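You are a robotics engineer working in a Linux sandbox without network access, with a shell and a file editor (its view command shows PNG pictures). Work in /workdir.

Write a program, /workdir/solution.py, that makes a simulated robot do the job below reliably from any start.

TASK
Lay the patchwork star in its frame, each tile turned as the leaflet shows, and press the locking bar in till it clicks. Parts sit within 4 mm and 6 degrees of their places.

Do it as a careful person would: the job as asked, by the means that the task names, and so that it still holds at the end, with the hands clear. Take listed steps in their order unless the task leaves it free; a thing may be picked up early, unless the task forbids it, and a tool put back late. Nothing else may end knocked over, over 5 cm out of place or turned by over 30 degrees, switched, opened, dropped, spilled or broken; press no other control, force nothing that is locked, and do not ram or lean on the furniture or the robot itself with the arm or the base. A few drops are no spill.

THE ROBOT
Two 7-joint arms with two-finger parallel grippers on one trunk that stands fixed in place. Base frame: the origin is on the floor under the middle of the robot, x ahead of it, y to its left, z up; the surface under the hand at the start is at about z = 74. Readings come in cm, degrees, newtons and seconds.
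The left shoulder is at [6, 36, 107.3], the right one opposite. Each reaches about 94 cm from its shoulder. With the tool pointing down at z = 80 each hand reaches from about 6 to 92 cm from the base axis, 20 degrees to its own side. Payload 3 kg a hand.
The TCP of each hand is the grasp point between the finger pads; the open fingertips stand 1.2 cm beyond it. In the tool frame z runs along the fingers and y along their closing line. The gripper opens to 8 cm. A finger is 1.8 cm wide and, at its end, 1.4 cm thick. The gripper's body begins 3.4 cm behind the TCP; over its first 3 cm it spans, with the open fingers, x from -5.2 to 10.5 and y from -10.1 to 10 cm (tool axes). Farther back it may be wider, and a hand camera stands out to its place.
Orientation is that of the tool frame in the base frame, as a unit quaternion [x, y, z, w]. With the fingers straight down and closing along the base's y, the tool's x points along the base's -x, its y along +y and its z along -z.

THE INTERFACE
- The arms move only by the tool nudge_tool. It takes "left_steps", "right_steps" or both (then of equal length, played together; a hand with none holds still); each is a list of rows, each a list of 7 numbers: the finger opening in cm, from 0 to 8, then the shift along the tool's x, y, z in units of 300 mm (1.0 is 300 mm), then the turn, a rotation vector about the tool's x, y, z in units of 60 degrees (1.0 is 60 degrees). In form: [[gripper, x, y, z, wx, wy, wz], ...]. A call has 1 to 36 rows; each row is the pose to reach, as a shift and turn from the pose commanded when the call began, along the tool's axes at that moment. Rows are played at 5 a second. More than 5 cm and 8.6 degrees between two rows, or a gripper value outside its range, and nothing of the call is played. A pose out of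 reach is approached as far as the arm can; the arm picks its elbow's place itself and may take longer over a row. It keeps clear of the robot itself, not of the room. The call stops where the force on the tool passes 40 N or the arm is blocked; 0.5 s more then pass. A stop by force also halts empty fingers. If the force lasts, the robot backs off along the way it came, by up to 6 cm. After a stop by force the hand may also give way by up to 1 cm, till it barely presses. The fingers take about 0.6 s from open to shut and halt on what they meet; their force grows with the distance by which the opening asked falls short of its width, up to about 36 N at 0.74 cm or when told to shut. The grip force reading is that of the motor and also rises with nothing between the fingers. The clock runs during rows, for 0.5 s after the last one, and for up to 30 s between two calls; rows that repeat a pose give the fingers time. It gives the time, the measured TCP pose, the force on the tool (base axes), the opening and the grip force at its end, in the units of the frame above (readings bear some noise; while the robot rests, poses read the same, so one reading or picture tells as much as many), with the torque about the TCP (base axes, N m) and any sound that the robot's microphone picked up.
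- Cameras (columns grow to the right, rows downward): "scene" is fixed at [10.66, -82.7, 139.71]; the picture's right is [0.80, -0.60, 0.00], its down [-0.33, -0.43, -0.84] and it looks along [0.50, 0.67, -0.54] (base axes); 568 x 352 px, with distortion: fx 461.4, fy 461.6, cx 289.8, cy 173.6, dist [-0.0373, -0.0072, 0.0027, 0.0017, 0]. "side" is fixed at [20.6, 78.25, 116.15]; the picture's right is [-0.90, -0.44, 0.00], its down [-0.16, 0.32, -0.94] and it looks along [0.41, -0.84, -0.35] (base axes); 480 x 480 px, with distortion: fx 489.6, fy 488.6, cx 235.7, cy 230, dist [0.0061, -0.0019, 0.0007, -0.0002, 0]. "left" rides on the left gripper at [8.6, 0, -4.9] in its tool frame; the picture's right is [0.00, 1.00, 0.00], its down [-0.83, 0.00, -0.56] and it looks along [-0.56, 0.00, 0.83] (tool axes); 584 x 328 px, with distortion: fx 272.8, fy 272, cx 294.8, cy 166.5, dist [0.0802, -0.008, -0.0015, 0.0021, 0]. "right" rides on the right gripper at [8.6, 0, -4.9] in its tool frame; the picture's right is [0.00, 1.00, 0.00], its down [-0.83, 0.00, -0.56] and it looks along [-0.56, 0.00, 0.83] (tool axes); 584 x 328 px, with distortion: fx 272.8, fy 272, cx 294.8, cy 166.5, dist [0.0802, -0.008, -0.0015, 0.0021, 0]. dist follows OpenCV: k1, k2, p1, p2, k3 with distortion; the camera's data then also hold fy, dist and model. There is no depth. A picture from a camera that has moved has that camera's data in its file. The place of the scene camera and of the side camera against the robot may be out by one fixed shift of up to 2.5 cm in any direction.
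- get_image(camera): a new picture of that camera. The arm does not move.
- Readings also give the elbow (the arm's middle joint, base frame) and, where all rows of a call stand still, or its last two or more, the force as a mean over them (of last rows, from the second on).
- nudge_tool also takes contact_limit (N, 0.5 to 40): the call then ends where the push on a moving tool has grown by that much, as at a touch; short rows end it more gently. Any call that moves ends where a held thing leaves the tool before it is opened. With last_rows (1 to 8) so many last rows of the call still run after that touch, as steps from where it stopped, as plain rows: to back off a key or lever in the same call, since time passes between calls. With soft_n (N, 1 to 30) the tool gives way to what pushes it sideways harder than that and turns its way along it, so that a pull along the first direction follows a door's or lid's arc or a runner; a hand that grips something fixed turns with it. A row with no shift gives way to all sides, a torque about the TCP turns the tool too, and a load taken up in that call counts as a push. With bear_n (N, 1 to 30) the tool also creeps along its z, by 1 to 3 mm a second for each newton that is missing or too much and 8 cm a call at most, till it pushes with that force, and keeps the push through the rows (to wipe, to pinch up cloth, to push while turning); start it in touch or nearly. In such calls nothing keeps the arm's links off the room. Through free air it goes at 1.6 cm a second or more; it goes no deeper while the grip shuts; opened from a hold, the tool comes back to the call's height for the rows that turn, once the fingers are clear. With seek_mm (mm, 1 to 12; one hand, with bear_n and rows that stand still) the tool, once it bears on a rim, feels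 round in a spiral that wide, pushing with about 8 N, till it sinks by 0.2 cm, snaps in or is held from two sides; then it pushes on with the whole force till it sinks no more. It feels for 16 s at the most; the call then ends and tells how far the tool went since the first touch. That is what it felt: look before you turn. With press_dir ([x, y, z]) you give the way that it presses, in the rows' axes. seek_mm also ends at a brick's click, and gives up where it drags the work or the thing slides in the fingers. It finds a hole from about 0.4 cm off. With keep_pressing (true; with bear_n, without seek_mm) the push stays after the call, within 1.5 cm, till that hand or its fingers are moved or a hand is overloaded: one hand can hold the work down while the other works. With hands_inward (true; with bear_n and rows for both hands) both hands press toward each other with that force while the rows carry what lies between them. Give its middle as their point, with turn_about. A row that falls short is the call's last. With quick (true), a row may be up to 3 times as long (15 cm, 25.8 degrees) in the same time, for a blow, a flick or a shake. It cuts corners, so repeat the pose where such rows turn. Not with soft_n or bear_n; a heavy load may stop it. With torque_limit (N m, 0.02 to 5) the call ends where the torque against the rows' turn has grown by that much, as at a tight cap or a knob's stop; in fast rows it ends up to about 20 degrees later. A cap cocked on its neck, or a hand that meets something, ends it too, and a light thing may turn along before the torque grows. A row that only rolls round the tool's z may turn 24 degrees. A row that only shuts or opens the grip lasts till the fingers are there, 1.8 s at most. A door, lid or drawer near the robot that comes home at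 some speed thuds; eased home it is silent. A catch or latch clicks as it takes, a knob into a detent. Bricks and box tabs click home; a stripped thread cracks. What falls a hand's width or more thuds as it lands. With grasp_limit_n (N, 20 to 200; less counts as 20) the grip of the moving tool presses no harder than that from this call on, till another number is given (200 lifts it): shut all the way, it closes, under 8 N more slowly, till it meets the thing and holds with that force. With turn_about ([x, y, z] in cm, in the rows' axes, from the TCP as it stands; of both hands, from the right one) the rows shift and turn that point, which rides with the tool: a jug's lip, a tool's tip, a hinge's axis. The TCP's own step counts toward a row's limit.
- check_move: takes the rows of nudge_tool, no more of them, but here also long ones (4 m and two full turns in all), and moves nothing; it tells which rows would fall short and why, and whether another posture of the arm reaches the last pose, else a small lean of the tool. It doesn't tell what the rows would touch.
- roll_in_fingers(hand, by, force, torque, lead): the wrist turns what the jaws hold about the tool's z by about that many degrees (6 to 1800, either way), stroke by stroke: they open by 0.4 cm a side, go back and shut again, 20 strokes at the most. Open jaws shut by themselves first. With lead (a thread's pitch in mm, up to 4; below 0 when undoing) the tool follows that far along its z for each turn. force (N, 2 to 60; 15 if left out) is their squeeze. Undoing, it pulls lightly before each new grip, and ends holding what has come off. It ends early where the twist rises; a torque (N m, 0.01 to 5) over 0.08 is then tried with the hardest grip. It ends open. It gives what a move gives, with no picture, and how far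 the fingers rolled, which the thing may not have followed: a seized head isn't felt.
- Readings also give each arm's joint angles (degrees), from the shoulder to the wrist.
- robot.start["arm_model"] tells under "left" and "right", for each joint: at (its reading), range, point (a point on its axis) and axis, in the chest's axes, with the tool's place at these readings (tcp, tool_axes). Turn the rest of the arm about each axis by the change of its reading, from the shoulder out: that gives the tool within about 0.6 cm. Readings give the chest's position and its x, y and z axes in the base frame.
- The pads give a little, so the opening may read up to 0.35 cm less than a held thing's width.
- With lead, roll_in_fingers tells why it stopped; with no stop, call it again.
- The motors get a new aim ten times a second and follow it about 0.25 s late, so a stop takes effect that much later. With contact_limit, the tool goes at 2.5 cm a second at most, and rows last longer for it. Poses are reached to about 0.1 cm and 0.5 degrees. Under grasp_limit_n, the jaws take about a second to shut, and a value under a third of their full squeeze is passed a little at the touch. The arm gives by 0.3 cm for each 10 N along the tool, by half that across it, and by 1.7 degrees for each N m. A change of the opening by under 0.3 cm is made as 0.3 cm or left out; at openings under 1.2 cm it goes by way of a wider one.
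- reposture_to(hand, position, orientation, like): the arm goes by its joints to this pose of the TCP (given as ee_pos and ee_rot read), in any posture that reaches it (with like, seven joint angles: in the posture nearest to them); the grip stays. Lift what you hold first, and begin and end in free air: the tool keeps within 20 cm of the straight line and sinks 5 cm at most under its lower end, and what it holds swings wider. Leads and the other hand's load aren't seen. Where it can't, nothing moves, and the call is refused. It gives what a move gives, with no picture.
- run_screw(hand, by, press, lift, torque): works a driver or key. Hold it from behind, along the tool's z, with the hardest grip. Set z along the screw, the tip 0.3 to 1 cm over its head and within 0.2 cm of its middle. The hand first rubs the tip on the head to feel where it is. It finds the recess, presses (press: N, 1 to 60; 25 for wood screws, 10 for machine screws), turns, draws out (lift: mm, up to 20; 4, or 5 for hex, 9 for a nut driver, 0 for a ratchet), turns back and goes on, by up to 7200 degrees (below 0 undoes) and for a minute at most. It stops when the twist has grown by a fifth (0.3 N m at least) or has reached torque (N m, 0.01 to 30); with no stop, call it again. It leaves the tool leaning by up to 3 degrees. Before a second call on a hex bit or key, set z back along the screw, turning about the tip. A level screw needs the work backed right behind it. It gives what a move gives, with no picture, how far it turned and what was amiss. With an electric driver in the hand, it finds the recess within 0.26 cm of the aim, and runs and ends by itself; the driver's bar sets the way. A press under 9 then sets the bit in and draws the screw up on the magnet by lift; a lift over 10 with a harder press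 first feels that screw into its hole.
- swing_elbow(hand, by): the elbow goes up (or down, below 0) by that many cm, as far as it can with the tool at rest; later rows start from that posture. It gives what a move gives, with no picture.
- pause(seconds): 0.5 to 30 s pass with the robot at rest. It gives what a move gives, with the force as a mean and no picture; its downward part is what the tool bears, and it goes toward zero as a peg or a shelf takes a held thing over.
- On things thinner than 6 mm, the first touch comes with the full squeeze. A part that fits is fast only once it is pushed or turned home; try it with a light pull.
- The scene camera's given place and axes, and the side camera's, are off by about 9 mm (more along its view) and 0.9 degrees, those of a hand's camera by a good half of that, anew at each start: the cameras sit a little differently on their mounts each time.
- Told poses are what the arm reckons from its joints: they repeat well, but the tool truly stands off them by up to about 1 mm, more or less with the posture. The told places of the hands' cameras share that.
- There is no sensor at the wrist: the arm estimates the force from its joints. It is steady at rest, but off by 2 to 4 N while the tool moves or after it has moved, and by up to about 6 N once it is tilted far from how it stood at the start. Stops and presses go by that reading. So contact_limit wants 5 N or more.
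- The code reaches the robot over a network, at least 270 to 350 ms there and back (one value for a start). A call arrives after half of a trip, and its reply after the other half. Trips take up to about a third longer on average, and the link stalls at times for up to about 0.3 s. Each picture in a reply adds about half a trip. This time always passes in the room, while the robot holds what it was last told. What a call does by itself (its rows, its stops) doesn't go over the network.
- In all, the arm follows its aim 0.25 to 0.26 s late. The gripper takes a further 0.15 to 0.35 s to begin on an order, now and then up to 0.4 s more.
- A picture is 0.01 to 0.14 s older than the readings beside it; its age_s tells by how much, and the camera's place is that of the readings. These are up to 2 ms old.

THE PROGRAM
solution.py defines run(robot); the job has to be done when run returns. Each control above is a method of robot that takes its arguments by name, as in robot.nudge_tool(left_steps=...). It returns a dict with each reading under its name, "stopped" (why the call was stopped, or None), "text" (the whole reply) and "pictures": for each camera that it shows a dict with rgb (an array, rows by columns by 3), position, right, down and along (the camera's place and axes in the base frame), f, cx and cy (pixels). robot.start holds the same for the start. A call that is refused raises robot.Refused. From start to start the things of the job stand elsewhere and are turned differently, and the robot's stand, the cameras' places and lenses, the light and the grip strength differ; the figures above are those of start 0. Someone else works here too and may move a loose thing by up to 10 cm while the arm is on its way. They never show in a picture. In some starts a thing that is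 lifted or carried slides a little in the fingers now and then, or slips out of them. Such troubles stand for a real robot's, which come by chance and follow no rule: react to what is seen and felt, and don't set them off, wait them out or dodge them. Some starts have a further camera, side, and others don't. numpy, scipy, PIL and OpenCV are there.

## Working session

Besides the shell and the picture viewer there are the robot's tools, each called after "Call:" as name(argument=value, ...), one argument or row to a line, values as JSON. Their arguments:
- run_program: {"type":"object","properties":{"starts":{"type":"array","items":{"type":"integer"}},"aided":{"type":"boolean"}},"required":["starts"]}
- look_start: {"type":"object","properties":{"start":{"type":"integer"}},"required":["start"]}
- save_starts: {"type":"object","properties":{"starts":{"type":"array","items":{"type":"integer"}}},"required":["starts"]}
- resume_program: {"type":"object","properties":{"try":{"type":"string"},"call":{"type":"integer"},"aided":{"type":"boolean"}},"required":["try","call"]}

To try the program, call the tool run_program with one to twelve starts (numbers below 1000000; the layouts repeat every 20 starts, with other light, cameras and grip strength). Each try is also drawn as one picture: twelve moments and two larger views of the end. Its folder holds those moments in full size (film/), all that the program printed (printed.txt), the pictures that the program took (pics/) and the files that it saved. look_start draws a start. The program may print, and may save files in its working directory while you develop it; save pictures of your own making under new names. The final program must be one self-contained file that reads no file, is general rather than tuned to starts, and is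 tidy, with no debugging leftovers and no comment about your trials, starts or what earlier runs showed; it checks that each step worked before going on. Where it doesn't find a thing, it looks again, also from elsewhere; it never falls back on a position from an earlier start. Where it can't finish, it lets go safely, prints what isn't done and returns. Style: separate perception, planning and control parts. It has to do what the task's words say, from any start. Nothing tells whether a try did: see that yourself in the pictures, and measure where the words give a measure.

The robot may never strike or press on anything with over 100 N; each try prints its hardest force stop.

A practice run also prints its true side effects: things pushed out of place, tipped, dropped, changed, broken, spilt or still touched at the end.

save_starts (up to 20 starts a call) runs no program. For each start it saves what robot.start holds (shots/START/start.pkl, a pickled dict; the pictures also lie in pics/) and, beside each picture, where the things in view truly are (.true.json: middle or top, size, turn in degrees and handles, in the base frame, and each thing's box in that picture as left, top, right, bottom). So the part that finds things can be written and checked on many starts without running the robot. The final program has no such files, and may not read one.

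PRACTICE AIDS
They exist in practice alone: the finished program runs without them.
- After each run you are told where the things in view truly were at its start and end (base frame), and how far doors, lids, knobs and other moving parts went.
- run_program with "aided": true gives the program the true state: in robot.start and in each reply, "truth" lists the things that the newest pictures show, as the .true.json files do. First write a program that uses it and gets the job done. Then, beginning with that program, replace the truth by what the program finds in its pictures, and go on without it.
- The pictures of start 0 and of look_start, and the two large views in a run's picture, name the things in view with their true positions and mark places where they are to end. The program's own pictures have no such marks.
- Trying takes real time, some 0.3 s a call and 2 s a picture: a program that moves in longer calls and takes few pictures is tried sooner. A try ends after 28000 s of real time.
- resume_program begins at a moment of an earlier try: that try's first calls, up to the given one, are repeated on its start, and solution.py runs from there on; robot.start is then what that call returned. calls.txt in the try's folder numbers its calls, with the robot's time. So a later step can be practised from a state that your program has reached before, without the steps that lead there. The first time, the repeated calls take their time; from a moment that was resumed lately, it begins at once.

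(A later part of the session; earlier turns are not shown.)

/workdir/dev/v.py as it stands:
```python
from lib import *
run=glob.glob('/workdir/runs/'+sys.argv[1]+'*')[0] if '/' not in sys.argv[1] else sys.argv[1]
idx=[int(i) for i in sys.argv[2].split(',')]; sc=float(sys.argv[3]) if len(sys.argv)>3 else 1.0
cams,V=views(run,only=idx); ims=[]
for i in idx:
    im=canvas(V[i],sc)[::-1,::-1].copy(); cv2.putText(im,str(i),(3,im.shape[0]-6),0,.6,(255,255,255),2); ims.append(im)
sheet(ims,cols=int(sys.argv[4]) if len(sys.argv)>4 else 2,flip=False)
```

```bash
cd /workdir; sed -n '/^lock STATE/,$p' runs/023_start60/log.txt | cut -c1-200 | head -150;  python3 dev/v.py runs/023_start60 90,91,92,93,95,98 1.3 2
```

```text
lock STATE #478
  #480 793s r (73.80 -51.80 85.15 y-76 t8) e [0.05 0.02 0.01] 0.3 F [ 0.5  2.1 -0.6] gap 7.99/8.0 q7 63/-65  
  #481 pic 88 right
  #483 797s r (74.62 -52.82 88.80 y14 t10) e [ 0.    0.02 -0.01] 0.1 F [ 1.2  1.5 -0.4] gap 7.99/8.0 q7 -23/27  
  #484 pic 89 right
  #486 802s r (74.37 -54.10 85.15 y104 t8) e [-0.01 -0.03 -0.01] 0.4 F [2.1 3.  0.4] gap 7.99/8.0 q7 -115/121  
  #487 pic 90 right
find_bar -> True [ 74.05 -52.86  75.55] z-axis [-0.24  0.94  0.24] x-axis [0.97 0.23 0.06]
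find -> pegs [ 10.73 -40.18  -0.83] [ 22.39 -49.44  -0.08]
  #489 820s r (66.16 -54.71 80.96 y13 t4) e [-0.02  0.    0.01] 0.3 F [ 2.5  1.6 -0.3] gap 3.37/3.4 q7 -31/31  
approach -> right bar (74.05 -52.86 75.55 y10.4 t76.3) cost 12.8 open 3.4 grip [-7.75 -1.37  0.33]
  #490 pic 91 right
  #491 821s r (66.14 -54.70 80.96 y13 t4) e [-0.    0.02  0.03] 0.2 F [ 2.4  1.6 -0.4] gap 3.37/3.4 q7 -31/31  
  #492 825s r (66.42 -54.63 76.47 y13 t4) e [-0.01  0.03  0.03] 0.2 F [1.6 2.2 0.3] gap 3.37/3.4 q7 -31/31  
  #493 826s r (66.42 -54.63 76.47 y13 t4) e [0.01 0.   0.08] 0.3 F [2.2 1.3 1. ] gap 1.74/0.6 q7 -31/31  
  #494 828s r (66.42 -54.63 80.71 y13 t4) e [-0.04  0.05  0.03] 0.2 F [ 2.3  2.3 -0.9] gap 1.74/0.6 q7 -31/31  
  #497 834s r (53.71 -29.89 84.79 y-0 t45) e [-0.02  0.03  0.02] 0.3 F [ 3.5  2.8 -0.8] gap 1.74/0.6 q7 -48/14  
  #500 841s l (62.93 -21.61 90.99 y-180 t45) e [-0.05 -0.03  0.02] 0.2 F [0.8 0.8 1.8] gap 3.37/3.4 q7 -182/-153  
  #502 843s l (62.93 -24.44 88.16 y-180 t45) e [-0.06  0.04  0.04] 0.1 F [ 1.3 -0.1  1. ] gap 3.37/3.4 q7 -180/-153  
  #503 pic 92 left
fit_presented_bar -> 24 0.77 [-0.14 -0.16  0.61] [ 1.1  -1.2  -0.53]
  #504 845s l (62.71 -25.94 87.02 y-180 t44) e [-0.06  0.02  0.08] 0.3 F [ 1.2 -0.6  2. ] gap 3.37/3.4 q7 -177/-151  
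  #505 847s l (62.76 -27.32 85.58 y-180 t44) e [-0.03 -0.01  0.05] 0.3 F [1.5 0.2 1.7] gap 3.37/3.4 q7 -176/-151  
  #506 848s l (62.76 -27.32 85.58 y-180 t44) e [-0.04  0.    0.03] 0.3 F [1.4 0.  1.7] gap 0.55/0.6 q7 -176/-151  
  #507 850s l (62.76 -27.32 85.58 y-180 t44) e [-0.04  0.    0.03] 0.3 F [ 1.5 -0.1  1.6] gap 3.37/3.4 q7 -176/-151  
  #508 852s l (62.93 -24.44 88.16 y-180 t45) e [-0.1   0.    0.06] 0.3 F [ 1.3 -0.3  1.7] gap 3.37/3.4 q7 -180/-152  
  #511 859s l (45.00 45.00 103.99 y0 t0) e [0.05 0.   0.09] 0.4 F [-0.3 -0.3 -0.3] gap 7.96/8.0 q7 -4/-13  
  #514 862s r (55.24 -33.64 84.79 y30 t45) e [-0.04  0.01  0.02] 0.4 F [ 3.5  2.5 -0.5] gap 1.74/0.6 q7 -51/36  
  #516 868s l (59.16 -21.88 90.95 y-150 t45) e [-0.05  0.01  0.05] 0.3 F [1.3 0.9 2.2] gap 3.40/3.4 q7 -166/-112  
  #518 869s l (60.56 -24.34 88.13 y-150 t45) e [-0.07 -0.04  0.03] 0.1 F [1.1 1.8 1.2] gap 3.40/3.4 q7 -161/-112  
  #519 pic 93 left
fit_presented_bar -> 25 0.76 [-0.19 -0.18  0.34] [ 1.24 -1.72 -0.52]
  #520 871s l (61.13 -25.96 86.83 y-150 t44) e [-0.08 -0.06  0.05] 0.1 F [0.7 1.4 1.7] gap 3.40/3.4 q7 -152/-109  
  #521 873s l (61.86 -27.14 85.39 y-150 t44) e [-0.02 -0.04 -0.01] 0.1 F [-0.1  1.   2.5] gap 3.40/3.4 q7 -149/-109  
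  #522 875s l (61.86 -27.14 85.39 y-150 t44) e [-0.02 -0.   -0.02] 0.1 F [-1.2  2.4  2.3] gap 0.67/0.6 q7 -149/-109  
  #523 876s l (61.86 -27.14 85.39 y-150 t44) e [-0.03 -0.   -0.  ] 0.1 F [-0.1  0.5  2.2] gap 3.37/3.4 q7 -149/-109  
  #524 878s l (60.56 -24.34 88.13 y-150 t45) e [-0.03 -0.03  0.03] 0.3 F [1.1 1.  1.6] gap 3.37/3.4 q7 -160/-112  
  #526 884s l (45.00 45.00 103.99 y0 t0) e [0.02 0.04 0.07] 0.2 F [0.4 0.  0.4] gap 7.99/8.0 q7 -2/-13  
  #529 888s r (61.46 -36.65 89.20 y90 t0) e [0.   0.01 0.06] 0.4 F [ 1.8  1.6 -1.2] gap 1.70/0.6 q7 -81/91  
  #531 893s l (51.24 -27.43 87.77 y-90 t90) e [-0.07 -0.07  0.07] 0.4 F [-3.   3.4  1.2] gap 3.40/3.4 q7 45/17  
  #533 895s l (55.24 -27.41 87.78 y-90 t90) e [ 0.07  0.11 -0.02] 0.4 F [-1.9  3.3  1.5] gap 3.40/3.4 q7 44/18  
  #534 pic 94 left
fit_presented_bar -> 20 0.61 [ 0.03 -0.29  0.58] [ 4.89 -3.12 -3.17]
  #535 897s l (57.10 -27.59 88.48 y-90 t85) e [-0.02 -0.03 -0.06] 0.2 F [-1.1  3.8  1.1] gap 3.40/3.4 q7 35/9  
  #536 899s l (59.09 -27.47 88.32 y-90 t85) e [-0.01 -0.04  0.  ] 0.2 F [-0.8  2.9  1.3] gap 3.40/3.4 q7 34/10  
  #537 900s l (59.09 -27.47 88.32 y-90 t85) e [-0.02 -0.05  0.  ] 0.2 F [-0.9  2.9  1.3] gap 0.59/0.6 q7 34/10  
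  #538 902s l (59.09 -27.47 88.32 y-90 t85) e [-0.02 -0.05  0.  ] 0.2 F [-0.8  3.   1.3] gap 3.37/3.4 q7 34/10  
  #539 904s l (55.24 -27.41 87.78 y-90 t90) e [-0.05 -0.04 -0.01] 0.2 F [-1.3  2.7  1.3] gap 3.37/3.4 q7 43/17  
  #541 909s l (45.00 45.00 103.99 y0 t0) e [-0.04 -0.04  0.05] 0.3 F [-0.2 -0.1  0.4] gap 7.99/8.0 q7 -5/-13  
  #544 913s r (55.35 -33.83 84.50 y30 t60) e [-0.02  0.05 -0.01] 0.3 F [4.5 2.4 0.2] gap 1.70/0.6 q7 -54/35  
  #546 919s l (60.17 -23.71 92.66 y-150 t30) e [-0.05 -0.08 -0.04] 0.3 F [0.2 0.1 0.8] gap 3.44/3.4 q7 -113/-106  
  #548 921s l (61.17 -25.42 89.19 y-150 t30) e [-0.01 -0.04 -0.06] 0.2 F [1.2 0.2 1.5] gap 3.44/3.4 q7 -112/-105  
  #549 pic 95 left
fit_presented_bar -> 14 0.82 [ 0.47 -0.49  0.51] [-0.05 -0.75 -3.2 ]
  #550 922s l (62.27 -26.48 87.76 y-153 t30) e [-0.04 -0.01 -0.06] 0.2 F [0.1 1.2 1.5] gap 3.44/3.4 q7 -114/-108  
  #551 925s l (62.79 -27.32 86.02 y-153 t30) e [-0.02  0.01 -0.  ] 0.2 F [-0.2  1.2  2.4] gap 3.44/3.4 q7 -113/-108  
  #552 926s l (62.79 -27.32 86.02 y-153 t30) e [-0.02 -0.13 -0.  ] 0.2 F [0.1 0.6 1.9] gap 0.67/0.6 q7 -113/-108  
  #553 928s l (62.79 -27.32 86.02 y-153 t30) e [-0.02 -0.13 -0.  ] 0.2 F [0.  0.6 2.1] gap 3.37/3.4 q7 -113/-108  
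  #554 930s l (61.17 -25.42 89.19 y-150 t30) e [-0.05 -0.1   0.  ] 0.4 F [1.8 0.5 1.5] gap 3.37/3.4 q7 -113/-106  
  #556 936s l (45.00 45.00 103.99 y0 t0) e [ 0.04 -0.03  0.02] 0.3 F [ 0.5 -0.7  0. ] gap 7.99/8.0 q7 -4/-13  
  #559 939s r (62.16 -36.65 85.01 y90 t30) e [0.04 0.02 0.01] 0.2 F [ 0.1  1.5 -0.3] gap 1.70/0.6 q7 -80/91  
  #561 945s l (52.65 -27.38 88.87 y-90 t60) e [-0.08 -0.07 -0.01] 0.2 F [-1.2  2.2  0.6] gap 3.44/3.4 q7 31/-6  
  #563 947s l (56.12 -27.38 86.87 y-90 t60) e [-0.05 -0.03  0.06] 0.2 F [-0.4  2.2  1.6] gap 3.44/3.4 q7 29/-6  
  #564 pic 96 left
fit_presented_bar -> 16 0.94 [ 0.59 -0.36  0.64] [-0.02 -0.85 -3.31]
  #565 949s l (57.93 -26.85 86.34 y-93 t60) e [-0.08 -0.04 -0.05] 0.1 F [-0.7  2.2  2. ] gap 3.44/3.4 q7 24/-10  
  #566 951s l (59.66 -26.82 85.34 y-93 t60) e [-0.07 -0.07 -0.02] 0.1 F [-2.   2.8  2.4] gap 3.44/3.4 q7 22/-10  
  #567 952s l (59.66 -26.82 85.34 y-93 t60) e [-0.   -0.03 -0.01] 0.1 F [-1.9  2.6  2.2] gap 0.70/0.6 q7 22/-10  
  #568 954s l (59.66 -26.82 85.34 y-93 t60) e [-0.   -0.03 -0.01] 0.1 F [-2.   2.4  2.2] gap 3.40/3.4 q7 22/-10  
  #569 955s l (56.12 -27.38 86.87 y-90 t60) e [ 0.01 -0.03  0.04] 0.3 F [-0.4  2.3  0.8] gap 3.40/3.4 q7 28/-7  
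  #571 961s l (45.00 45.00 103.99 y0 t0) e [ 0.02 -0.05  0.01] 0.4 F [-0.3 -0.7  0.9] gap 7.99/8.0 q7 -6/-13  
  #574 964s r (58.44 -36.11 84.79 y60 t45) e [0.07 0.07 0.09] 0.4 F [ 3.4  1.3 -1.2] gap 1.70/0.6 q7 -63/61  
  #576 970s l (56.04 -23.94 91.12 y-120 t45) e [ 0.08 -0.04 -0.02] 0.1 F [-0.3  1.   1.3] gap 3.40/3.4 q7 -20/-56  
  #578 972s l (58.47 -25.34 88.28 y-120 t45) e [-0.02 -0.09  0.02] 0.1 F [0.1 2.3 1.6] gap 3.40/3.4 q7 -22/-56  
  #579 pic 97 left
fit_presented_bar -> 16 0.73 [ 0.13 -0.38  0.35] [ 0.06 -0.81 -3.13]
  #580 974s l (60.09 -26.19 87.09 y-123 t45) e [ 0.01 -0.04  0.04] 0.2 F [-0.5  1.7  0.9] gap 3.40/3.4 q7 -27/-59  
  #581 976s l (61.32 -26.87 85.67 y-123 t45) e [-0.02 -0.04 -0.03] 0.2 F [-0.1  2.1  1.7] gap 3.40/3.4 q7 -29/-59  
  #582 978s l (61.32 -26.87 85.67 y-123 t45) e [-0.06 -0.03 -0.05] 0.2 F [-0.8  3.1  0.6] gap 0.67/0.6 q7 -29/-59  
  #583 980s l (61.32 -26.87 85.67 y-123 t45) e [ 0.03 -0.11 -0.02] 0.2 F [0.2 1.6 1.1] gap 3.37/3.4 q7 -29/-59  
  #584 982s l (58.47 -25.34 88.28 y-120 t45) e [-0.03 -0.04  0.02] 0.3 F [-0.9  0.7  1.4] gap 3.37/3.4 q7 -23/-57  
  #586 987s l (45.00 45.00 103.99 y0 t0) e [ 0.04 -0.07  0.06] 0.3 F [0.3 0.2 0.4] gap 7.99/8.0 q7 -9/-13  
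  #589 990s r (57.90 -35.79 89.16 y60 t15) e [-0.04 -0.06  0.  ] 0.2 F [ 1.1  0.6 -0.8] gap 1.70/0.6 q7 -60/62  
  #591 997s l (53.60 -22.74 90.44 y-120 t75) e [ 0.04 -0.03  0.03] 0.1 F [-1.2  3.7  1.6] gap 3.37/3.4 q7 62/-4  
  #593 1000s l (56.95 -24.67 89.41 y-120 t75) e [-0.   -0.15  0.03] 0.1 F [-0.2  2.7  2.1] gap 3.37/3.4 q7 60/-5  
  #594 pic 98 left
fit_presented_bar -> 18 1.00 [-0.12 -0.42  0.9 ] [-0.26  0.69 -5.44]
  #595 1002s l (58.39 -25.59 89.52 y-126 t75) e [ 0.02  0.09 -0.07] 0.1 F [-1.3  3.2  2.8] gap 3.37/3.4 q7 55/-10  
  #596 1004s l (60.06 -26.57 89.01 y-126 t75) e [-0.03  0.11 -0.04] 0.2 F [-1.2  2.5  2.9] gap 3.37/3.4 q7 53/-11  
  #597 1005s l (60.06 -26.57 89.01 y-126 t75) e [-0.03  0.11 -0.04] 0.2 F [-1.2  2.5  2.8] gap 0.52/0.6 q7 53/-11  
  #598 1007s l (60.06 -26.57 89.01 y-126 t75) e [-0.03  0.11 -0.04] 0.2 F [-1.2  2.4  2.8] gap 3.44/3.4 q7 53/-11  
  #599 1008s l (56.95 -24.67 89.41 y-120 t75) e [ 0.05  0.05 -0.02] 0.2 F [-0.8  2.3  1.9] gap 3.44/3.4 q7 60/-4  
  #601 1015s l (45.00 45.00 103.99 y0 t0) e [0.01 0.09 0.06] 0.0 F [ 1.2 -0.2  0. ] gap 7.99/8.0 q7 23/-13  
  #604 1019s r (53.70 -18.12 84.50 y-0 t60) e [-0.   -0.05 -0.03] 0.1 F [ 3.9  2.2 -1.5] gap 1.70/0.6 q7 -55/13  
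  #607 1026s l (62.93 -11.83 92.61 y-180 t30) e [-0.03  0.02 -0.04] 0.2 F [1.3 0.4 1.2] gap 3.44/3.4 q7 -115/-149  
  #609 1028s l (62.94 -13.83 89.14 y-180 t30) e [-0.04  0.03 -0.02] 0.2 F [ 1.1 -0.4  1.6] gap 3.44/3.4 q7 -115/-149  
  #610 pic 99 left
fit_presented_bar -> 13 0.39 [-0.12 -0.21  2.29] [ -6.13 -14.43  -2.06]
  #613 1036s l (45.00 45.00 103.99 y0 t0) e [ 0.06  0.05 -0.04] 0.4 F [ 0.8 -0.8  0.4] gap 7.96/8.0 q7 23/-13  
put_down 
  #614 1039s r (53.70 -18.12 73.99 y-0 t60) e [-0.06 -0.04  7.46] 0.8 F [5.8 6.2 5.6] gap 1.70/0.6 q7 -58/15 stopped in row 9 (right hand): the force on the tool changed by as much as was asked; the c
  #615 1041s r (53.64 -18.16 81.45 y-0 t60) e [-0.03 -0.09  0.06] 0.4 F [5.7 1.9 1. ] gap 3.40/3.4 q7 -58/16  
  #616 1042s r (53.64 -18.16 84.95 y-0 t60) e [-0.02  0.03 -0.02] 0.3 F [ 4.9  3.1 -2.4] gap 3.40/3.4 q7 -55/12  
PRINT the locking bar: the hands didn't meet
  #618 1047s r (61.39 -15.75 86.60 y-90 t8) e [ 0.06 -0.01  0.04] 0.2 F [ 1.2  1.8 -0.7] gap 7.96/8.0 q7 117/-113  
  #619 pic 100 right
  #621 1052s r (65.41 -16.94 89.65 y0 t25) e [-0.02 -0.01 -0.02] 0.1 F [-0.5  0.9 -0.2] gap 7.96/8.0 q7 18/-17  
  #622 pic 101 right
  #624 1056s r (61.39 -18.13 86.60 y90 t8) e [ 0.02 -0.01  0.01] 0.2 F [ 0.9  2.3 -0.8] gap 7.96/8.0 q7 -68/75  
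  #625 pic 102 right
find_bar -> True [ 60.8  -19.59  77.3 ] z-axis [0.36 0.86 0.36] x-axis [ 0.93 -0.33 -0.14]
find -> pegs [ 8.39 -7.43  0.34] [ -2.82 -15.52   2.04]
  #627 1079s r (45.00 -45.00 103.99 y0 t0) e [ 0.01 -0.05  0.05] 0.4 F [ 1.4  3.  -1.4] gap 7.96/8.0 q7 -21/13  
  #629 1084s l (53.59 -19.09 83.26 y-21 t23) e [-0.43  0.01 -0.05] 0.2 F [-0.5  0.7  0.5] gap 3.15/3.1 q7 24/31  
approach -> left bar (60.80 -19.59 77.30 y-13.6 t69.1) cost 10.2 open 3.1 grip [-7.75 -0.76  0.  ]
  #630 pic 103 left
  #631 1086s l (53.41 -19.26 83.26 y-21 t23) e [-0.02 -0.03 -0.01] 0.5 F [-1.6  0.5  0.3] gap 3.15/3.1 q7 23/30  
  #632 1090s l (53.38 -17.53 79.10 y-21 t23) e [-0.03 -0.04  0.05] 0.5 F [-0.4  0.1  1.2] gap 3.15/3.1 q7 22/30  
  #633 1091s l (53.38 -17.53 79.10 y-21 t23) e [-0.01 -0.04  0.05] 0.4 F [-0.3  0.2  1.1] gap 1.74/0.6 q7 22/31  
  #634 1093s l (53.38 -17.53 81.60 y-21 t23) e [ 0.04 -0.06  0.01] 0.5 F [-0.5  0.2 -0.7] gap 1.70/0.6 q7 21/30  
  #635 check right hand would fall short: row 3, 4, 5, 6, 7, 8, 9, 10, 11, 12, 13, 14, 15, 16 (row 3: the arm would meet the other arm; short by 1.5 cm and 2.0 degrees; another posture of the arm reac
  #636 check left hand would fall short: row 13, 14, 15, 16 (row 13: joint 6 at its end (1 is at the shoulder); short by 0.4 cm and 1.0 degrees; another posture of the arm reaches the last pose)
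  #637 check right hand would fall short: row 3, 4, 5, 6, 7, 8, 9, 10, 11, 12, 13, 14, 15, 16 (row 3: the arm would meet the other arm; short by 1.2 cm and 1.0 degrees; another posture of the arm reac
  #640 1103s l (69.20 11.64 84.33 y-180 t45) e [-0.25 -1.18 -0.1 ] 6.5 F [0.9 0.6 0.9] gap 1.70/0.6 q7 -208/-171  
  #641 check right hand would fall short: row 16 (row 16: the arm would meet the other arm; short by 2.7 cm and 4.0 degrees; no clear posture reaches the last pose from here; it does with the tool tur
  #642 check left hand would fall short: row 15, 16 (row 15: joint 2, 5 at its end (1 is at the shoulder); short by 0.6 cm and 5.0 degrees; another posture of the arm reaches the last pose)
  #646 1109s l (60.79 6.85 84.17 y-90 t60) e [-0.02 -0.03  0.03] 0.5 F [-2.   2.1  1.1] gap 1.70/0.6 q7 -159/-15  
  #648 1113s r (66.52 -3.90 92.70 y90 t30) e [-0.01 -0.   -0.06] 0.2 F [ 0.6  0.5 -0.4] gap 3.44/3.4 q7 -55/62  
  #650 1115s r (64.51 -3.91 89.24 y90 t30) e [-0.01  0.   -0.  ] 0.1 F [ 0.8  1.2 -0.5] gap 3.44/3.4 q7 -54/61  
  #651 pic 104 right
fit_presented_bar -> 29 0.91 [-0.16  0.24  0.05] [ 0.32 -0.32  0.3 ]
  #652 1117s r (63.49 -3.74 87.03 y90 t30) e [-0.06 -0.03  0.  ] 0.3 F [1.1 1.7 0. ] gap 3.44/3.4 q7 -54/62  
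  #653 1119s r (62.49 -3.76 85.29 y90 t30) e [-0.03  0.   -0.  ] 0.2 F [1.7 1.2 0.6] gap 3.44/3.4 q7 -54/62  
  #654 1120s r (62.49 -3.76 85.29 y90 t30) e [-0.04  0.01 -0.  ] 0.2 F [1.8 1.1 0.6] gap 1.44/0.6 q7 -54/62  
  #655 1122s l (60.79 6.85 84.17 y-90 t60) e [-0.02 -0.02 -0.  ] 0.5 F [-2.6  1.8  1.7] gap 3.40/3.4 q7 -159/-14  
  #656 1124s l (56.46 6.85 86.67 y-90 t60) e [-0.06  0.03  0.03] 0.5 F [-1.   1.9  1.1] gap 3.40/3.4 q7 -149/-14  
  #658 1128s l (45.00 45.00 103.99 y0 t0) e [ 0.04  0.12 -0.12] 0.3 F [-0.2 -0.5  0.7] gap 7.96/8.0 q7 -45/-13  
fit STATE #658 [-3.   0.   1.7] z-axis [-0.  0. -1.] x-axis [ 1. -0. -0.]
  #660 1131s r (55.39 -11.90 80.39 y90 t0) e [-0.01 -0.01  0.03] 0.2 F [ 0.5  2.  -1.9] gap 1.44/0.6 q7 -40/64  
  #661 pic 105 right
measure_held_bar -> [-2.84  0.    1.7 ] z-axis [-0.  0. -1.] x-axis [ 1. -0. -0.]
track_frame -> True (67.44 -8.88 75.79 y0.1 t0.0)
insert (57.68 -11.75 78.39 y90 t0)
  #662 1134s r (57.68 -11.75 79.49 y90 t0) e [-0.07 -0.03  0.03] 0.2 F [ 1.1  0.9 -0.4] gap 1.44/0.6 q7 -41/65  
  #663 1136s r (57.68 -11.75 79.49 y90 t0) e [-0.01 -0.01 -0.38] 0.3 F [-1.8 -0.2  8.5] gap 1.44/0.6 q7 -41/65  
  #664 1142s r (57.67 -11.76 79.11 y90 t0) e [-0.09 -0.15 -0.25] 0.7 F [ 0.6  2.  -0.1] gap 1.44/0.6 q7 -40/65 stopped in row 4 (right hand): it sank and bears again, or is held from two sides; the co
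insert -> True
  #665 1144s r (57.58 -11.91 78.86 y90 t0) e [ 0.01 -0.01  0.01] 0.6 F [0.9 1.2 0.3] gap 3.37/3.4 q7 -40/65  
  #666 1146s r (57.58 -11.91 82.36 y90 t0) e [-0.02 -0.03 -0.05] 0.6 F [ 0.1  0.7 -1.5] gap 3.37/3.4 q7 -43/65  
  #668 1150s r (56.39 -9.07 86.60 y0 t8) e [0.01 0.05 0.02] 0.4 F [ 0.8  0.8 -2.6] gap 7.96/8.0 q7 45/-30  
```

View /workdir/view/sheet.png

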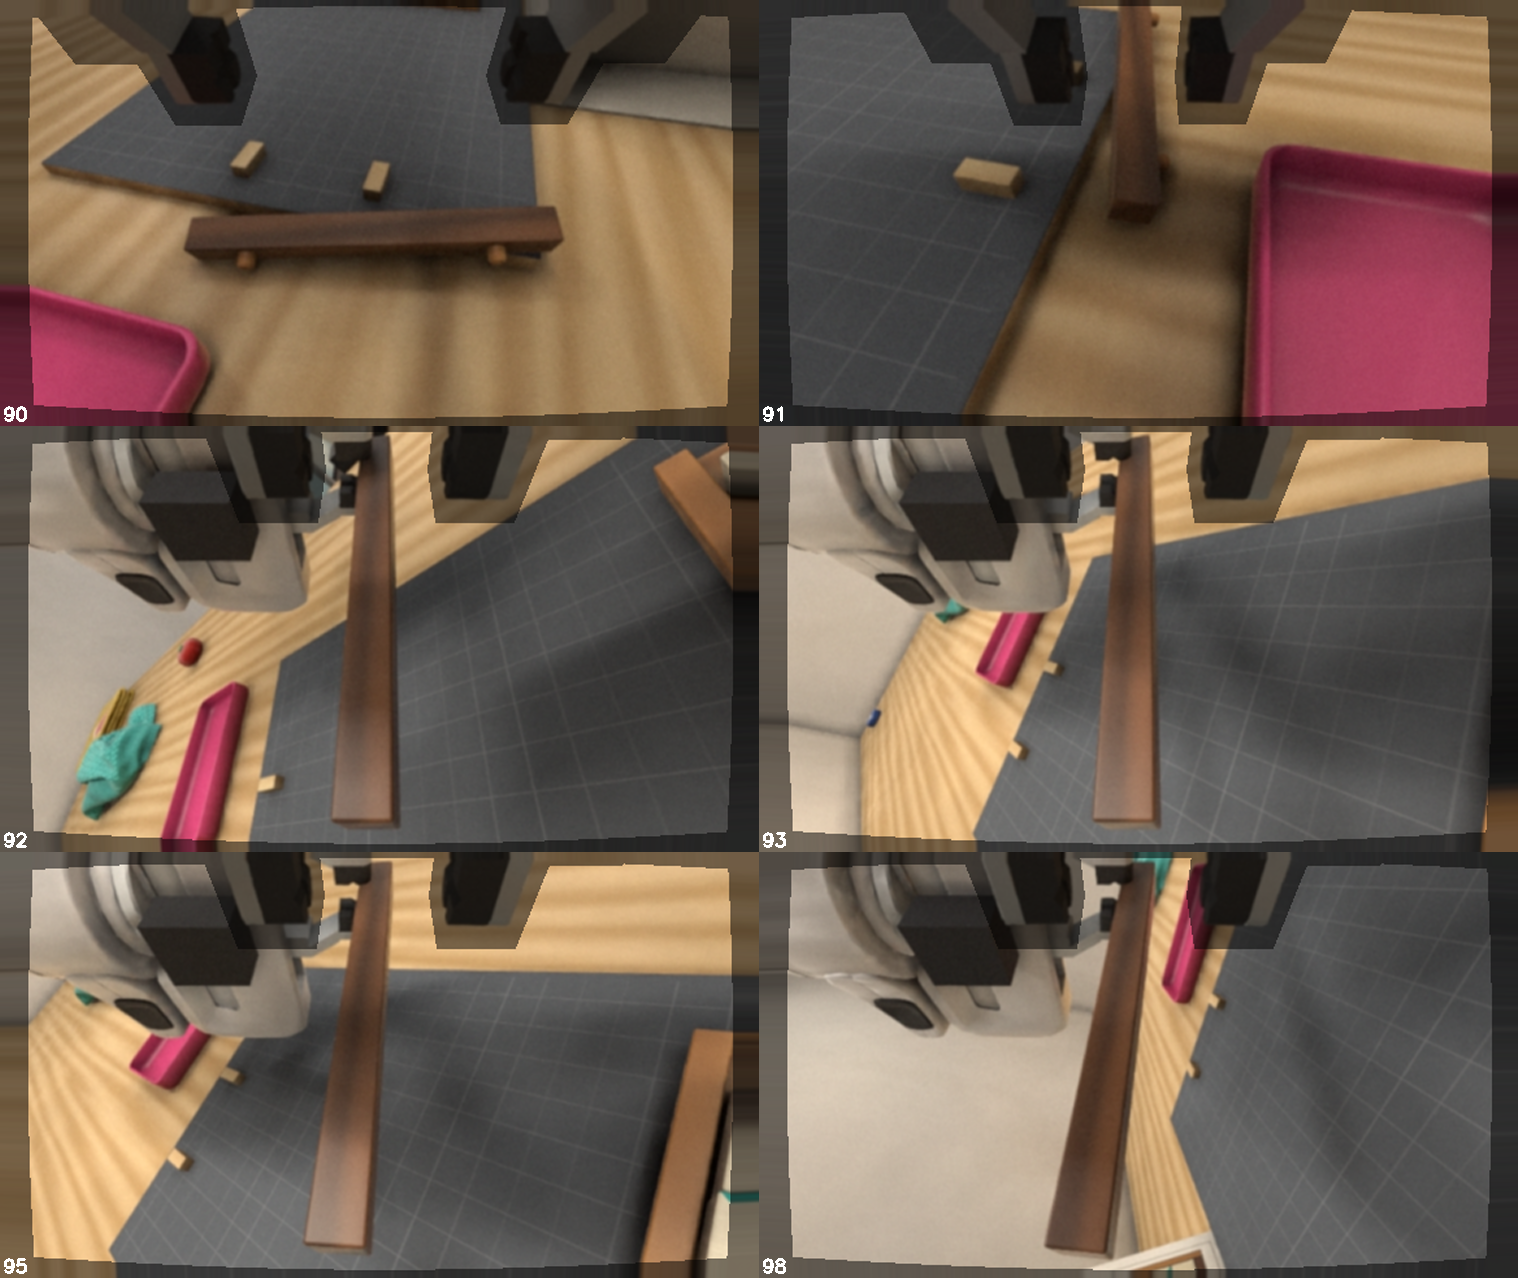

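```bash
cd /workdir; cat dev/src/36_bar.py; grep -h -A4 "^fit_presented_bar" runs/02[0-3]_*/log.txt | grep "^fit_pres\|/0.6" | sed 's/.*gap/   gap/; s/q7.*//' | paste - - | head -80
```

```text
# =============================================================================
# Perception: the locking bar
# =============================================================================
UNSEEN_PEGS = 0.15   # the evidence for pegs on a side that no view shows


@dataclass(eq=False)
class Bar:
    pose: np.ndarray
    half = BAR_HALF

    def box(self):
        return Box(self.pose, self.half)

    def pegs(self):
        half = np.array([PEG_RADIUS, PEG_RADIUS, PEG_LENGTH / 2])
        return [Box(self.pose @ shift(x, 0, -BAR_HALF[2] - half[2]), half) for x in (-PEG_X, PEG_X)]

    def boxes(self):
        return [self.box()] + self.pegs()


def bar_edges(with_ridges):
    def edges_of(view, p):
        edges = []
        for start, end, inward, _, on_outline in box_edges(BAR_HALF, apply(inverse(p), view.eye)):
            parts = 2 if np.linalg.norm(end - start) > 5 else 1
            stops = np.linspace(start, end, parts + 1)
            for a, b in zip(stops, stops[1:]):
                if on_outline:
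                    edges.append(Edge(a, b, inward, like_share(view, "walnut")))
                elif with_ridges:
                    likeness = like_face(view, p, np.linspace(a, b, 9)[1:-1] + 0.35 * inward)
                    if likeness:
                        edges.append(Edge(a, b, inward, likeness))
        return edges
    return edges_of


def spot_bar(views, xs, ys, z, blockers=()):
    """The bar's rough place, taken to lie level: a strip of dark wood of its length."""
    plan = Plan(xs, ys, z, 0.35)
    wood = plan.mosaic(views, "walnut", blockers)

    def scores(a, b):
        inside = (abs(a) < BAR_HALF[0]) & (abs(b) < 0.8)
        flanks = (abs(a) < BAR_HALF[0]) & (abs(b) > 2.2) & (abs(b) < 3.0)
        tips = (abs(a) > BAR_HALF[0] + 0.7) & (abs(a) < BAR_HALF[0] + 2.5) & (abs(b) < 1.5)
        return filling(wood, inside) - filling(wood, flanks | tips, 0.3)

    score, p = plan.best_match(12.0, np.arange(-90, 90, 3), scores)
    return p if score > 0.45 else None


def peg_points(p):
    """Points on the outer part of each peg's axis."""
    return [apply(p, [(x, 0, -BAR_HALF[2] - PEG_LENGTH * k) for k in (0.5, 0.75, 1.0)]) for x in (-PEG_X, PEG_X)]


def peg_evidence(views, p, blockers=()):
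    """How much the spots where the pegs would show differ from the same spots further along the bar."""
    body = [Box(p, BAR_HALF), *blockers]
    contrasts = [UNSEEN_PEGS]
    for view in views:
        for points in peg_points(p):
            trio = np.stack([points + k * 1.1 * p[:3, 0] for k in (0, -1, 1)])
            seen = view.shows(trio, body).all(0)
            if seen.any():
                peg, before, after = np.log(view.sample(view.project(trio[:, seen])) + 8.0)
                apart = np.minimum(np.linalg.norm(peg - before, axis=1), np.linalg.norm(peg - after, axis=1))
                contrasts.append(min(np.mean(apart - 0.5 * np.linalg.norm(before - after, axis=1)), 0.6))
    return np.mean(contrasts)


def fit_bar(views, start, spread, reaches=(0.3, 0.12), blockers=()):
    return fit_edges(views, start, bar_edges(True), spread, reaches, blockers)


def fit_rough_bar(views, rough, blockers):
    """The bar's fit from a rough place: first its outline, then its roll."""
    along = apply(rough, np.linspace(-X, X, 17) * BAR_HALF)
    views = [view for view in views if view.shows(along + 1.5 * Z, blockers).mean() > 0.5]
    outline = bar_edges(False)
    coarse = fit_edges(views, rough, outline, np.array([1, 1, 1, 8, 8, 8.0]), (1.0, 0.6), blockers).pose
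    rolled = [fit_edges(views, coarse @ turn(X, roll), outline, FREE, (0.5, 0.3), blockers).pose
              for roll in range(0, 180, 30)]
    return max((fit_bar(views, p, FREE, (0.3, 0.12), blockers) for p in [rough] + rolled), key=Fit.hits)


def locate_bar(views, starts, blockers=()):
    """The bar's best fit from some rough places, turned with its pegs where they show; None if it is poor."""
    best = max((fit_rough_bar(views, rough, blockers) for rough in starts), key=Fit.hits, default=None)
    if best is None or best.support() < 0.45 or best.hits() < 20:
        return None
    views = [sighting.view for sighting in best.sightings]
    sides = [best.pose @ turn(X, roll) for roll in (0, 90, 180, 270)]
    likeliest = max(sides, key=lambda p: peg_evidence(views, p, blockers) + 0.01 * p[2, 2])
    return fit_bar(views, likeliest, FREE, blockers=blockers)


def confirms_bar(view, fit):
    """Whether the edges and the dark wood between them bear out the bar."""
    along = apply(fit.pose, np.linspace(-X, X, 35) * BAR_HALF)
    seen = along[view.shows(along)]
    return (len(seen) > 2 and fit.hits() >= 6 and fit.support() > 0.5
            and view.colours_at(seen)["walnut"].mean() > 0.5)


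def between_fingers(held):
    """A bar's pose in the tool once the fingers have shut on two of its faces."""
    flush = squared(held, 1 + int(abs(held[1, 2]) > abs(held[1, 1])), Y)
    flush[1, 3] = 0.0
    return flush


def fit_presented_bar(view, expected, blockers):
    """The fit of a bar in the other hand; that hand's readings count for much unless the bar has slid."""
    steady = fit_bar([view], expected, np.array([0.3, 0.3, 0.15, 0.5, 0.5, 0.5]), (0.5, 0.25, 0.12), blockers)
    if steady.support() > 0.75:
        return steady
    slid = fit_bar([view], expected, np.array([0.5, 0.5, 0.5, 4.0, 4.0, 4.0]), (0.9, 0.5, 0.25, 0.12), blockers)
    return slid if slid.hits() > 1.2 * steady.hits() else steady


def measure_held_bar(view, expected):
    """The bar's pose between the fingers, in the tool's axes; only a clear slide changes its depth and pitch."""
    def fit_from(start, depth, pitch):
        weights = in_tool_axes(view.tool, (0.5, 0.1, depth, 0.3, pitch, 0.7))
        return fit_bar([view], view.tool @ start, weights, (0.5, 0.25, 0.1))

    steady = fit_from(expected, 0.03, 0.3)
    slid = max((fit_from(turn(Y, swung) @ expected, 0.15, 2.0) for swung in (0, -6, 6)), key=Fit.hits)
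    if slid.hits() > 1.25 * steady.hits() + 2:
        return between_fingers(inverse(view.tool) @ slid.pose)
    return shift(x=(inverse(view.tool) @ steady.pose - expected)[0, 3]) @ expected


fit_presented_bar -> 30 0.97 [-0.   -0.04  0.12] [ 0.06 -0.82  0.22]	   gap 1.44/0.6 
fit_presented_bar -> 18 0.90 [0.05 0.1  0.06] [ 0.01 -0.32 -0.24]	   gap 1.46/0.6 
fit_presented_bar -> 30 1.00 [-0.06  0.02  0.12] [ 0.58  0.23 -0.3 ]	   gap 1.46/0.6 
fit_presented_bar -> 30 0.97 [-0.05  0.   -0.02] [0.24 0.24 0.21]	   gap 1.45/0.6 
fit_presented_bar -> 29 0.97 [ 0.08 -0.16  0.11] [ 0.22 -0.03 -0.15]	   gap 1.44/0.6 
fit_presented_bar -> 28 0.90 [-0.05  0.16  0.13] [ 0.53  1.23 -0.63]	   gap 1.44/0.6 
fit_presented_bar -> 30 0.97 [-0.02 -0.01  0.08] [ 0.29  1.2  -0.32]	   gap 1.46/0.6 
fit_presented_bar -> 27 0.87 [ 0.17 -0.    0.2 ] [ 0.04  0.9  -0.17]	   gap 1.44/0.6 
fit_presented_bar -> 32 0.89 [ 0.11  0.01 -0.09] [-0.05 -0.33  0.19]	   gap 1.44/0.6 
fit_presented_bar -> 18 0.90 [-0.03  0.05 -0.13] [ 0.02  0.85 -0.7 ]	   gap 1.46/0.6 
fit_presented_bar -> 21 0.78 [ 0.05 -0.03  0.18] [-0.03  0.92 -0.01]	   gap 1.44/0.6 
fit_presented_bar -> 24 0.77 [-0.14 -0.16  0.61] [ 1.1  -1.2  -0.53]	   gap 0.55/0.6 
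fit_presented_bar -> 25 0.76 [-0.19 -0.18  0.34] [ 1.24 -1.72 -0.52]	   gap 0.67/0.6 
fit_presented_bar -> 20 0.61 [ 0.03 -0.29  0.58] [ 4.89 -3.12 -3.17]	   gap 0.59/0.6 
fit_presented_bar -> 14 0.82 [ 0.47 -0.49  0.51] [-0.05 -0.75 -3.2 ]	   gap 0.67/0.6 
fit_presented_bar -> 16 0.94 [ 0.59 -0.36  0.64] [-0.02 -0.85 -3.31]	   gap 0.70/0.6 
fit_presented_bar -> 16 0.73 [ 0.13 -0.38  0.35] [ 0.06 -0.81 -3.13]	   gap 0.67/0.6 
fit_presented_bar -> 18 1.00 [-0.12 -0.42  0.9 ] [-0.26  0.69 -5.44]	   gap 0.52/0.6 
fit_presented_bar -> 13 0.39 [-0.12 -0.21  2.29] [ -6.13 -14.43  -2.06]	   gap 1.70/0.6 
fit_presented_bar -> 29 0.91 [-0.16  0.24  0.05] [ 0.32 -0.32  0.3 ]	   gap 1.44/0.6 
fit_presented_bar -> 29 0.94 [ 0.01 -0.1  -0.07] [ 0.04 -0.14 -1.06]	   gap 1.45/0.6 
fit_presented_bar -> 28 0.90 [-0.11 -0.08  0.07] [0.09 0.66 0.05]	   gap 1.43/0.6 
fit_presented_bar -> 29 0.97 [ 0.01 -0.14  0.21] [-0.1  -1.46  1.93]	   gap 1.46/0.6 
```

```bash
cd /workdir; cat dev/src/34_frame.py dev/src/37_calibration.py; cat dev/ed.py; ls runs | tr '\n' ' '; df -h /workdir | tail -1
```

```text
# =============================================================================
# Perception: frame, leaflet, mat, tray and rests
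# =============================================================================
def frame_lines():
    """The top edges of the walls and the floor's open edge: (start, end, inward)."""
    near, inner, outer, top = FRAME_NEAR, FRAME_INNER, FRAME_OUTER, FRAME_WALL
    lines = [((outer, -outer, top), (outer, outer, top), -X),
             ((inner, -inner, top), (inner, inner, top), X),
             ((near, -inner, 0), (near, 0, 0), X), ((near, 0, 0), (near, inner, 0), X)]
    for side in (-1, 1):
        for a, b in ((near, 0), (0, inner)):
            lines.append(((a, side * outer, top), (b, side * outer, top), -side * Y))
            lines.append(((a, side * inner, top), (b, side * inner, top), side * Y))
        lines.append(((near, side * inner, top), (near, side * outer, top), X))
    return [(np.array(a, float), np.array(b, float), inward) for a, b, inward in lines]


def hole_lines(y):
    """A hole's rim as a ring of short edges."""
    ring = [(HOLE_X, y, 0) + 1.04 * HOLE_RADIUS * rotation(Z, angle) @ X for angle in range(0, 361, 45)]
    return [(a, b, unit((a + b) / 2 - (HOLE_X, y, 0))) for a, b in zip(ring, ring[1:])]


def frame_edges(blockers):
    def edges_of(view, p):
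        edges, lines = [], frame_lines()
        for y in (-PEG_X, PEG_X):
            if view.pixels_per_cm(apply(p, (HOLE_X, y, 0))) > 22:
                lines += hole_lines(y)
        for start, end, inward in lines:
            beside = np.linspace(start, end, 12)[1:-1] + 0.4 * inward
            likeness = like_face(view, p, beside, blockers)
            if likeness:
                edges.append(Edge(start, end, inward, likeness))
        return edges
    return edges_of


def spot_frame(views, xs, ys, floor_z):
    """The frame's rough pose: a square of its size with the mat all round it."""
    plan = Plan(xs, ys, floor_z + FRAME_WALL / 2, 0.35)
    grey, seen = plan.mosaic(views, "mat")

    def scores(a, b):
        beyond = np.maximum(np.maximum(a, abs(b)) - FRAME_OUTER, FRAME_NEAR - a)
        rim, surround = (beyond < 0) & (beyond > -1.3), (beyond > 0.6) & (beyond < 2.0)
        return filling((seen - grey, seen), rim) * filling((grey, seen), surround, 0.9)

    score, p = plan.best_match(17.5, np.arange(-30, 31, 2), scores)
    return p @ shift(z=-FRAME_WALL / 2) if score > 0.52 else None


def fit_frame(views, start, spread=FLAT, reaches=(0.5, 0.25, 0.1), blockers=()):
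    return fit_edges(views, start, frame_edges(blockers), spread, reaches, blockers)


def frame_contour(beyond, z):
    """Points along the frame's three walls, so far beyond their outer faces."""
    side = FRAME_OUTER + beyond
    return np.array([(*point, z) for t in np.linspace(-FRAME_INNER, FRAME_INNER, 20)
                     for point in ((side, t), (t, side), (t, -side))])


def shows_walls(views, p, blockers):
    """Whether the views show wood on the walls of a frame at this pose, and none outside them."""
    walls = apply(p, frame_contour((FRAME_INNER - FRAME_OUTER) / 2, FRAME_WALL))
    outside = apply(p, frame_contour(1.0, -FRAME_BASE))
    blockers = [box.grown(0.3) for box in blockers]
    frame = [box.grown(0.4) for box in frame_boxes(p)]
    found, stray = [1.0], [0.0]
    for view in views:
        shares = view.colours_at(walls)
        found.extend(np.maximum(shares["beech"], shares["walnut"])[view.shows(walls, blockers)])
        stray.extend(view.colours_at(outside)["beech"][view.shows(outside, blockers + frame)])
    return np.mean(found) - np.mean(stray) > 0.65


def find_leaflet(views, xs, ys, table_z):
    """The leaflet's pose, from the foot line of its paper and then its side edges."""
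    plan = Plan(xs, ys, table_z + MAT_THICKNESS, 0.5)
    half, paper = LEAFLET_WIDTH / 2, plan.mosaic(views, "paper")

    def scores(a, b):
        before = (a < -0.5) & (a > -2.5) & (abs(b) < half)
        beside = (a > -0.5) & (a < 2.0) & (abs(b) > half + 0.5) & (abs(b) < half + 6)
        return filling(paper, (a > 0) & (a < 1.5) & (abs(b) < half)) - filling(paper, before | beside, 0.3)

    score, p = plan.best_match(28.0, np.arange(-20, 21, 2), scores)
    if score < 0.3:
        return None

    def edges_of(view, _):
        up = rotation(Y, LEAFLET_LEAN) @ Z
        return [Edge(side * half * Y + low * up, side * half * Y + (low + 7) * up, -side * Y,
                     like_share(view, "paper")) for side in (-1, 1) for low in (1, 8)]

    spread = np.array([0.5, 1.0, 0.02, 0.05, 0.05, 1.5])
    return fit_edges(views, p @ shift(x=0.7, z=-MAT_THICKNESS), edges_of, spread, (1.5, 0.6)).pose


def upright_box(patch, height, margin=0.0):
    """The box of a given height whose top is a patch."""
    return Box(patch[0] @ shift(z=-height / 2), np.append(patch[1] + margin, height / 2))


def find_mat(views, xs, ys, table_z, frame, blockers=()):
    """The largest grey patch, taken to run on under the frame."""
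    plan = Plan(xs, ys, table_z + MAT_THICKNESS, 0.25)
    grey, _ = plan.mosaic(views, "mat", blockers, 50.0)
    under_frame = Box(frame, np.array([3.0, FRAME_OUTER + 3.0, 3.0])).holds(plan.points)
    return upright_box(next(plan.patches(np.maximum(grey, under_frame), 0.6)), MAT_THICKNESS)


def find_tray(views, xs, ys, table_z, blockers=()):
    plan = Plan(xs, ys, table_z + TRAY_HEIGHT / 2, 0.5)
    patch = next(plan.patches(plan.mosaic(views, "magenta", blockers)[0], 2.5), None)
    return patch and upright_box(patch, TRAY_HEIGHT, 1.2).moved(shift(z=TRAY_HEIGHT / 2))


def find_rests(views, mat, known):
    """The small blocks on the mat that are none of the known things: the bar's rests."""
    corners = mat.corners()
    xs, ys, zs = np.stack([corners.min(0), corners.max(0)], axis=1)
    plan = Plan(xs, ys, zs[1] + REST_HEIGHT, 0.2)
    grey, seen = plan.mosaic(views, "mat", [box.grown(0.3) for box in known], 45.0)
    on_mat = mat.grown((-0.6, -0.6, 2.0)).holds(plan.points)
    return [upright_box(patch, REST_HEIGHT, 0.1) for patch in plan.patches((1 - grey) * seen * on_mat, 0.3)
            if 0.45 < patch[1].min() and patch[1].max() < 2.2]


# =============================================================================
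# Perception: the cameras' seats, from tiles seen in many views
# =============================================================================
MOUNT_SPREAD = np.array([0.5, 0.5, 0.5, 0.6, 0.6, 0.6])


def gather_tiles(views, xs, ys, top_z, blockers):
    """Each tile that the views show, with all its sightings."""
    seen = [pair for view in views for pair in detect_tiles(view, xs, ys, top_z, blockers)]
    seen.sort(key=lambda pair: np.linalg.norm(pair[1].sightings[0].view.eye - pair[0].pose[:3, 3]))
    sightings = {}
    for tile, fit in seen:
        same = [known for known in sightings if np.linalg.norm((known.pose - tile.pose)[:2, 3]) < 3.3]
        if not same:
            sightings[tile] = fit.sightings
        elif same[0].kind == tile.kind:
            tile.pose = turned_like(tile, same[0].pose)
            if abs(wrap(yaw_of(tile.pose) - yaw_of(same[0].pose))) < 12:
                sightings[same[0]] += fit_tile(fit.sightings[0].view, tile, reaches=(0.15,)).sightings
    return sightings


def adjust_bundle(sightings, cameras, table_z, levels):
    """Fit all tiles, the cameras' seats and the table's height together; gives that height.

    `levels` tells for the tiles that lie flat how high their middles are over the table.
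    """
    tiles = list(sightings)
    priors = [level_pose(tile.pose[:3, 3], yaw_of(tile.pose)) for tile in tiles]
    size = 6 * (len(tiles) + len(cameras)) + 1
    blocks = {thing: np.arange(6 * k, 6 * k + 6) for k, thing in enumerate(tiles + cameras)}
    for width in (20.0, 10.0, 5.0, 3.0, 2.0, 1.5, 1.0, 1.0):
        normal, slope = np.zeros((size, size)), np.zeros(size)

        def add(columns, jacobian, weights, errors):
            normal[np.ix_(columns, columns)] += jacobian.T @ weights @ jacobian
            slope[columns] += jacobian.T @ weights @ errors

        add([-1], np.eye(1), np.eye(1), [table_z - TABLE_Z])
        for camera in cameras:
            add(blocks[camera], np.eye(6), stiffness(MOUNT_SPREAD), offset_from(np.eye(4), camera.correction))
        for tile, prior in zip(tiles, priors):
            prior[2, 3] = table_z + levels.get(tile, MAT_THICKNESS + TILE_HALF[2])
            add(np.append(blocks[tile], -1), np.column_stack([np.eye(6), -np.eye(6)[2]]),
                stiffness(FLAT if tile in levels else FREE), offset_from(prior, tile.pose))
            for sighting in sightings[tile]:
                errors, by_tile, by_camera = sighting.errors(tile.pose)
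                add(np.append(blocks[tile], blocks[sighting.view.camera]), np.hstack([by_tile, by_camera]),
                    np.diag(robust_weights(errors, width)), errors)
        step = -np.linalg.solve(normal, slope)
        table_z += step[-1]
        for tile in tiles:
            tile.pose = stepped(tile.pose, step[blocks[tile]])
        for camera in cameras:
            camera.correction = camera.correction @ stepped(np.eye(4), step[blocks[camera]])
    return table_z


def calibrate(sightings, cameras, table_z):
    """Adjust freely first, then again with the level tiles held to the mat or the table."""
    adjust_bundle(sightings, cameras, table_z, {})
    heights = {tile: tile.pose[2, 3] for tile in sightings if tilt_of(tile.pose) < 3.5}
    if not heights:
        return table_z
    on_mat = np.percentile(list(heights.values()), 65)
    levels = {tile: TILE_HALF[2] + (MAT_THICKNESS if z > on_mat - 0.5 else 0.0)
              for tile, z in heights.items() if min(abs(z - on_mat), abs(z - on_mat + MAT_THICKNESS)) < 0.3}
    return adjust_bundle(sightings, cameras, on_mat - MAT_THICKNESS - TILE_HALF[2], levels)


def sub(f,a,b,n=1):
    f='/workdir/dev/src/'+f.removesuffix('.py')+'.py'; s=open(f).read(); assert s.count(a)>=1,(f,a); open(f,'w').write(s.replace(a,b) if n==0 else s.replace(a,b,n))
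def cut(f,a,b,new):
    """replace from marker a up to (not including) marker b (None: the end)"""
    f='/workdir/dev/src/'+f.removesuffix('.py')+'.py'; s=open(f).read(); i=s.index(a); j=len(s) if b is None else s.index(b,i+1); open(f,'w').write(s[:i]+new+s[j:])
def add(f,new):
    f='/workdir/dev/src/'+f.removesuffix('.py')+'.py'; s=open(f).read().rstrip('\n'); open(f,'w').write(s+'\n\n\n'+new.strip('\n')+'\n\n\n')
002_start1 003_start0 004_start0 004_start10 004_start16 004_start17 004_start19 004_start5 005_start5 006_start0 006_start1 006_start2 006_start3 006_start4 006_start5 006_start6 006_start7 006_start8 006_start9 007_start10 007_start11 007_start12 007_start13 007_start14 007_start15 007_start16 007_start17 007_start18 007_start19 008_start0 008_start7 009_start1 009_start14 009_start16 009_start19 009_start6 009_start9 012_start12 012_start16 012_start3 012_start9 019_start20 019_start21 019_start22 019_start24 019_start25 019_start26 019_start27 019_start28 019_start30 019_start39 020_start39 021_start39 022_start23 022_start29 022_start31 022_start32 022_start33 022_start34 022_start35 022_start36 022_start37 022_start38 022_start48 022_start59 023_start32 023_start33 023_start35 023_start60 023_start61 023_start62 023_start63 023_start64 023_start65 023_start66 023_start67 023_start68 /dev/vda        252G  6.7G   75G   9% /
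```

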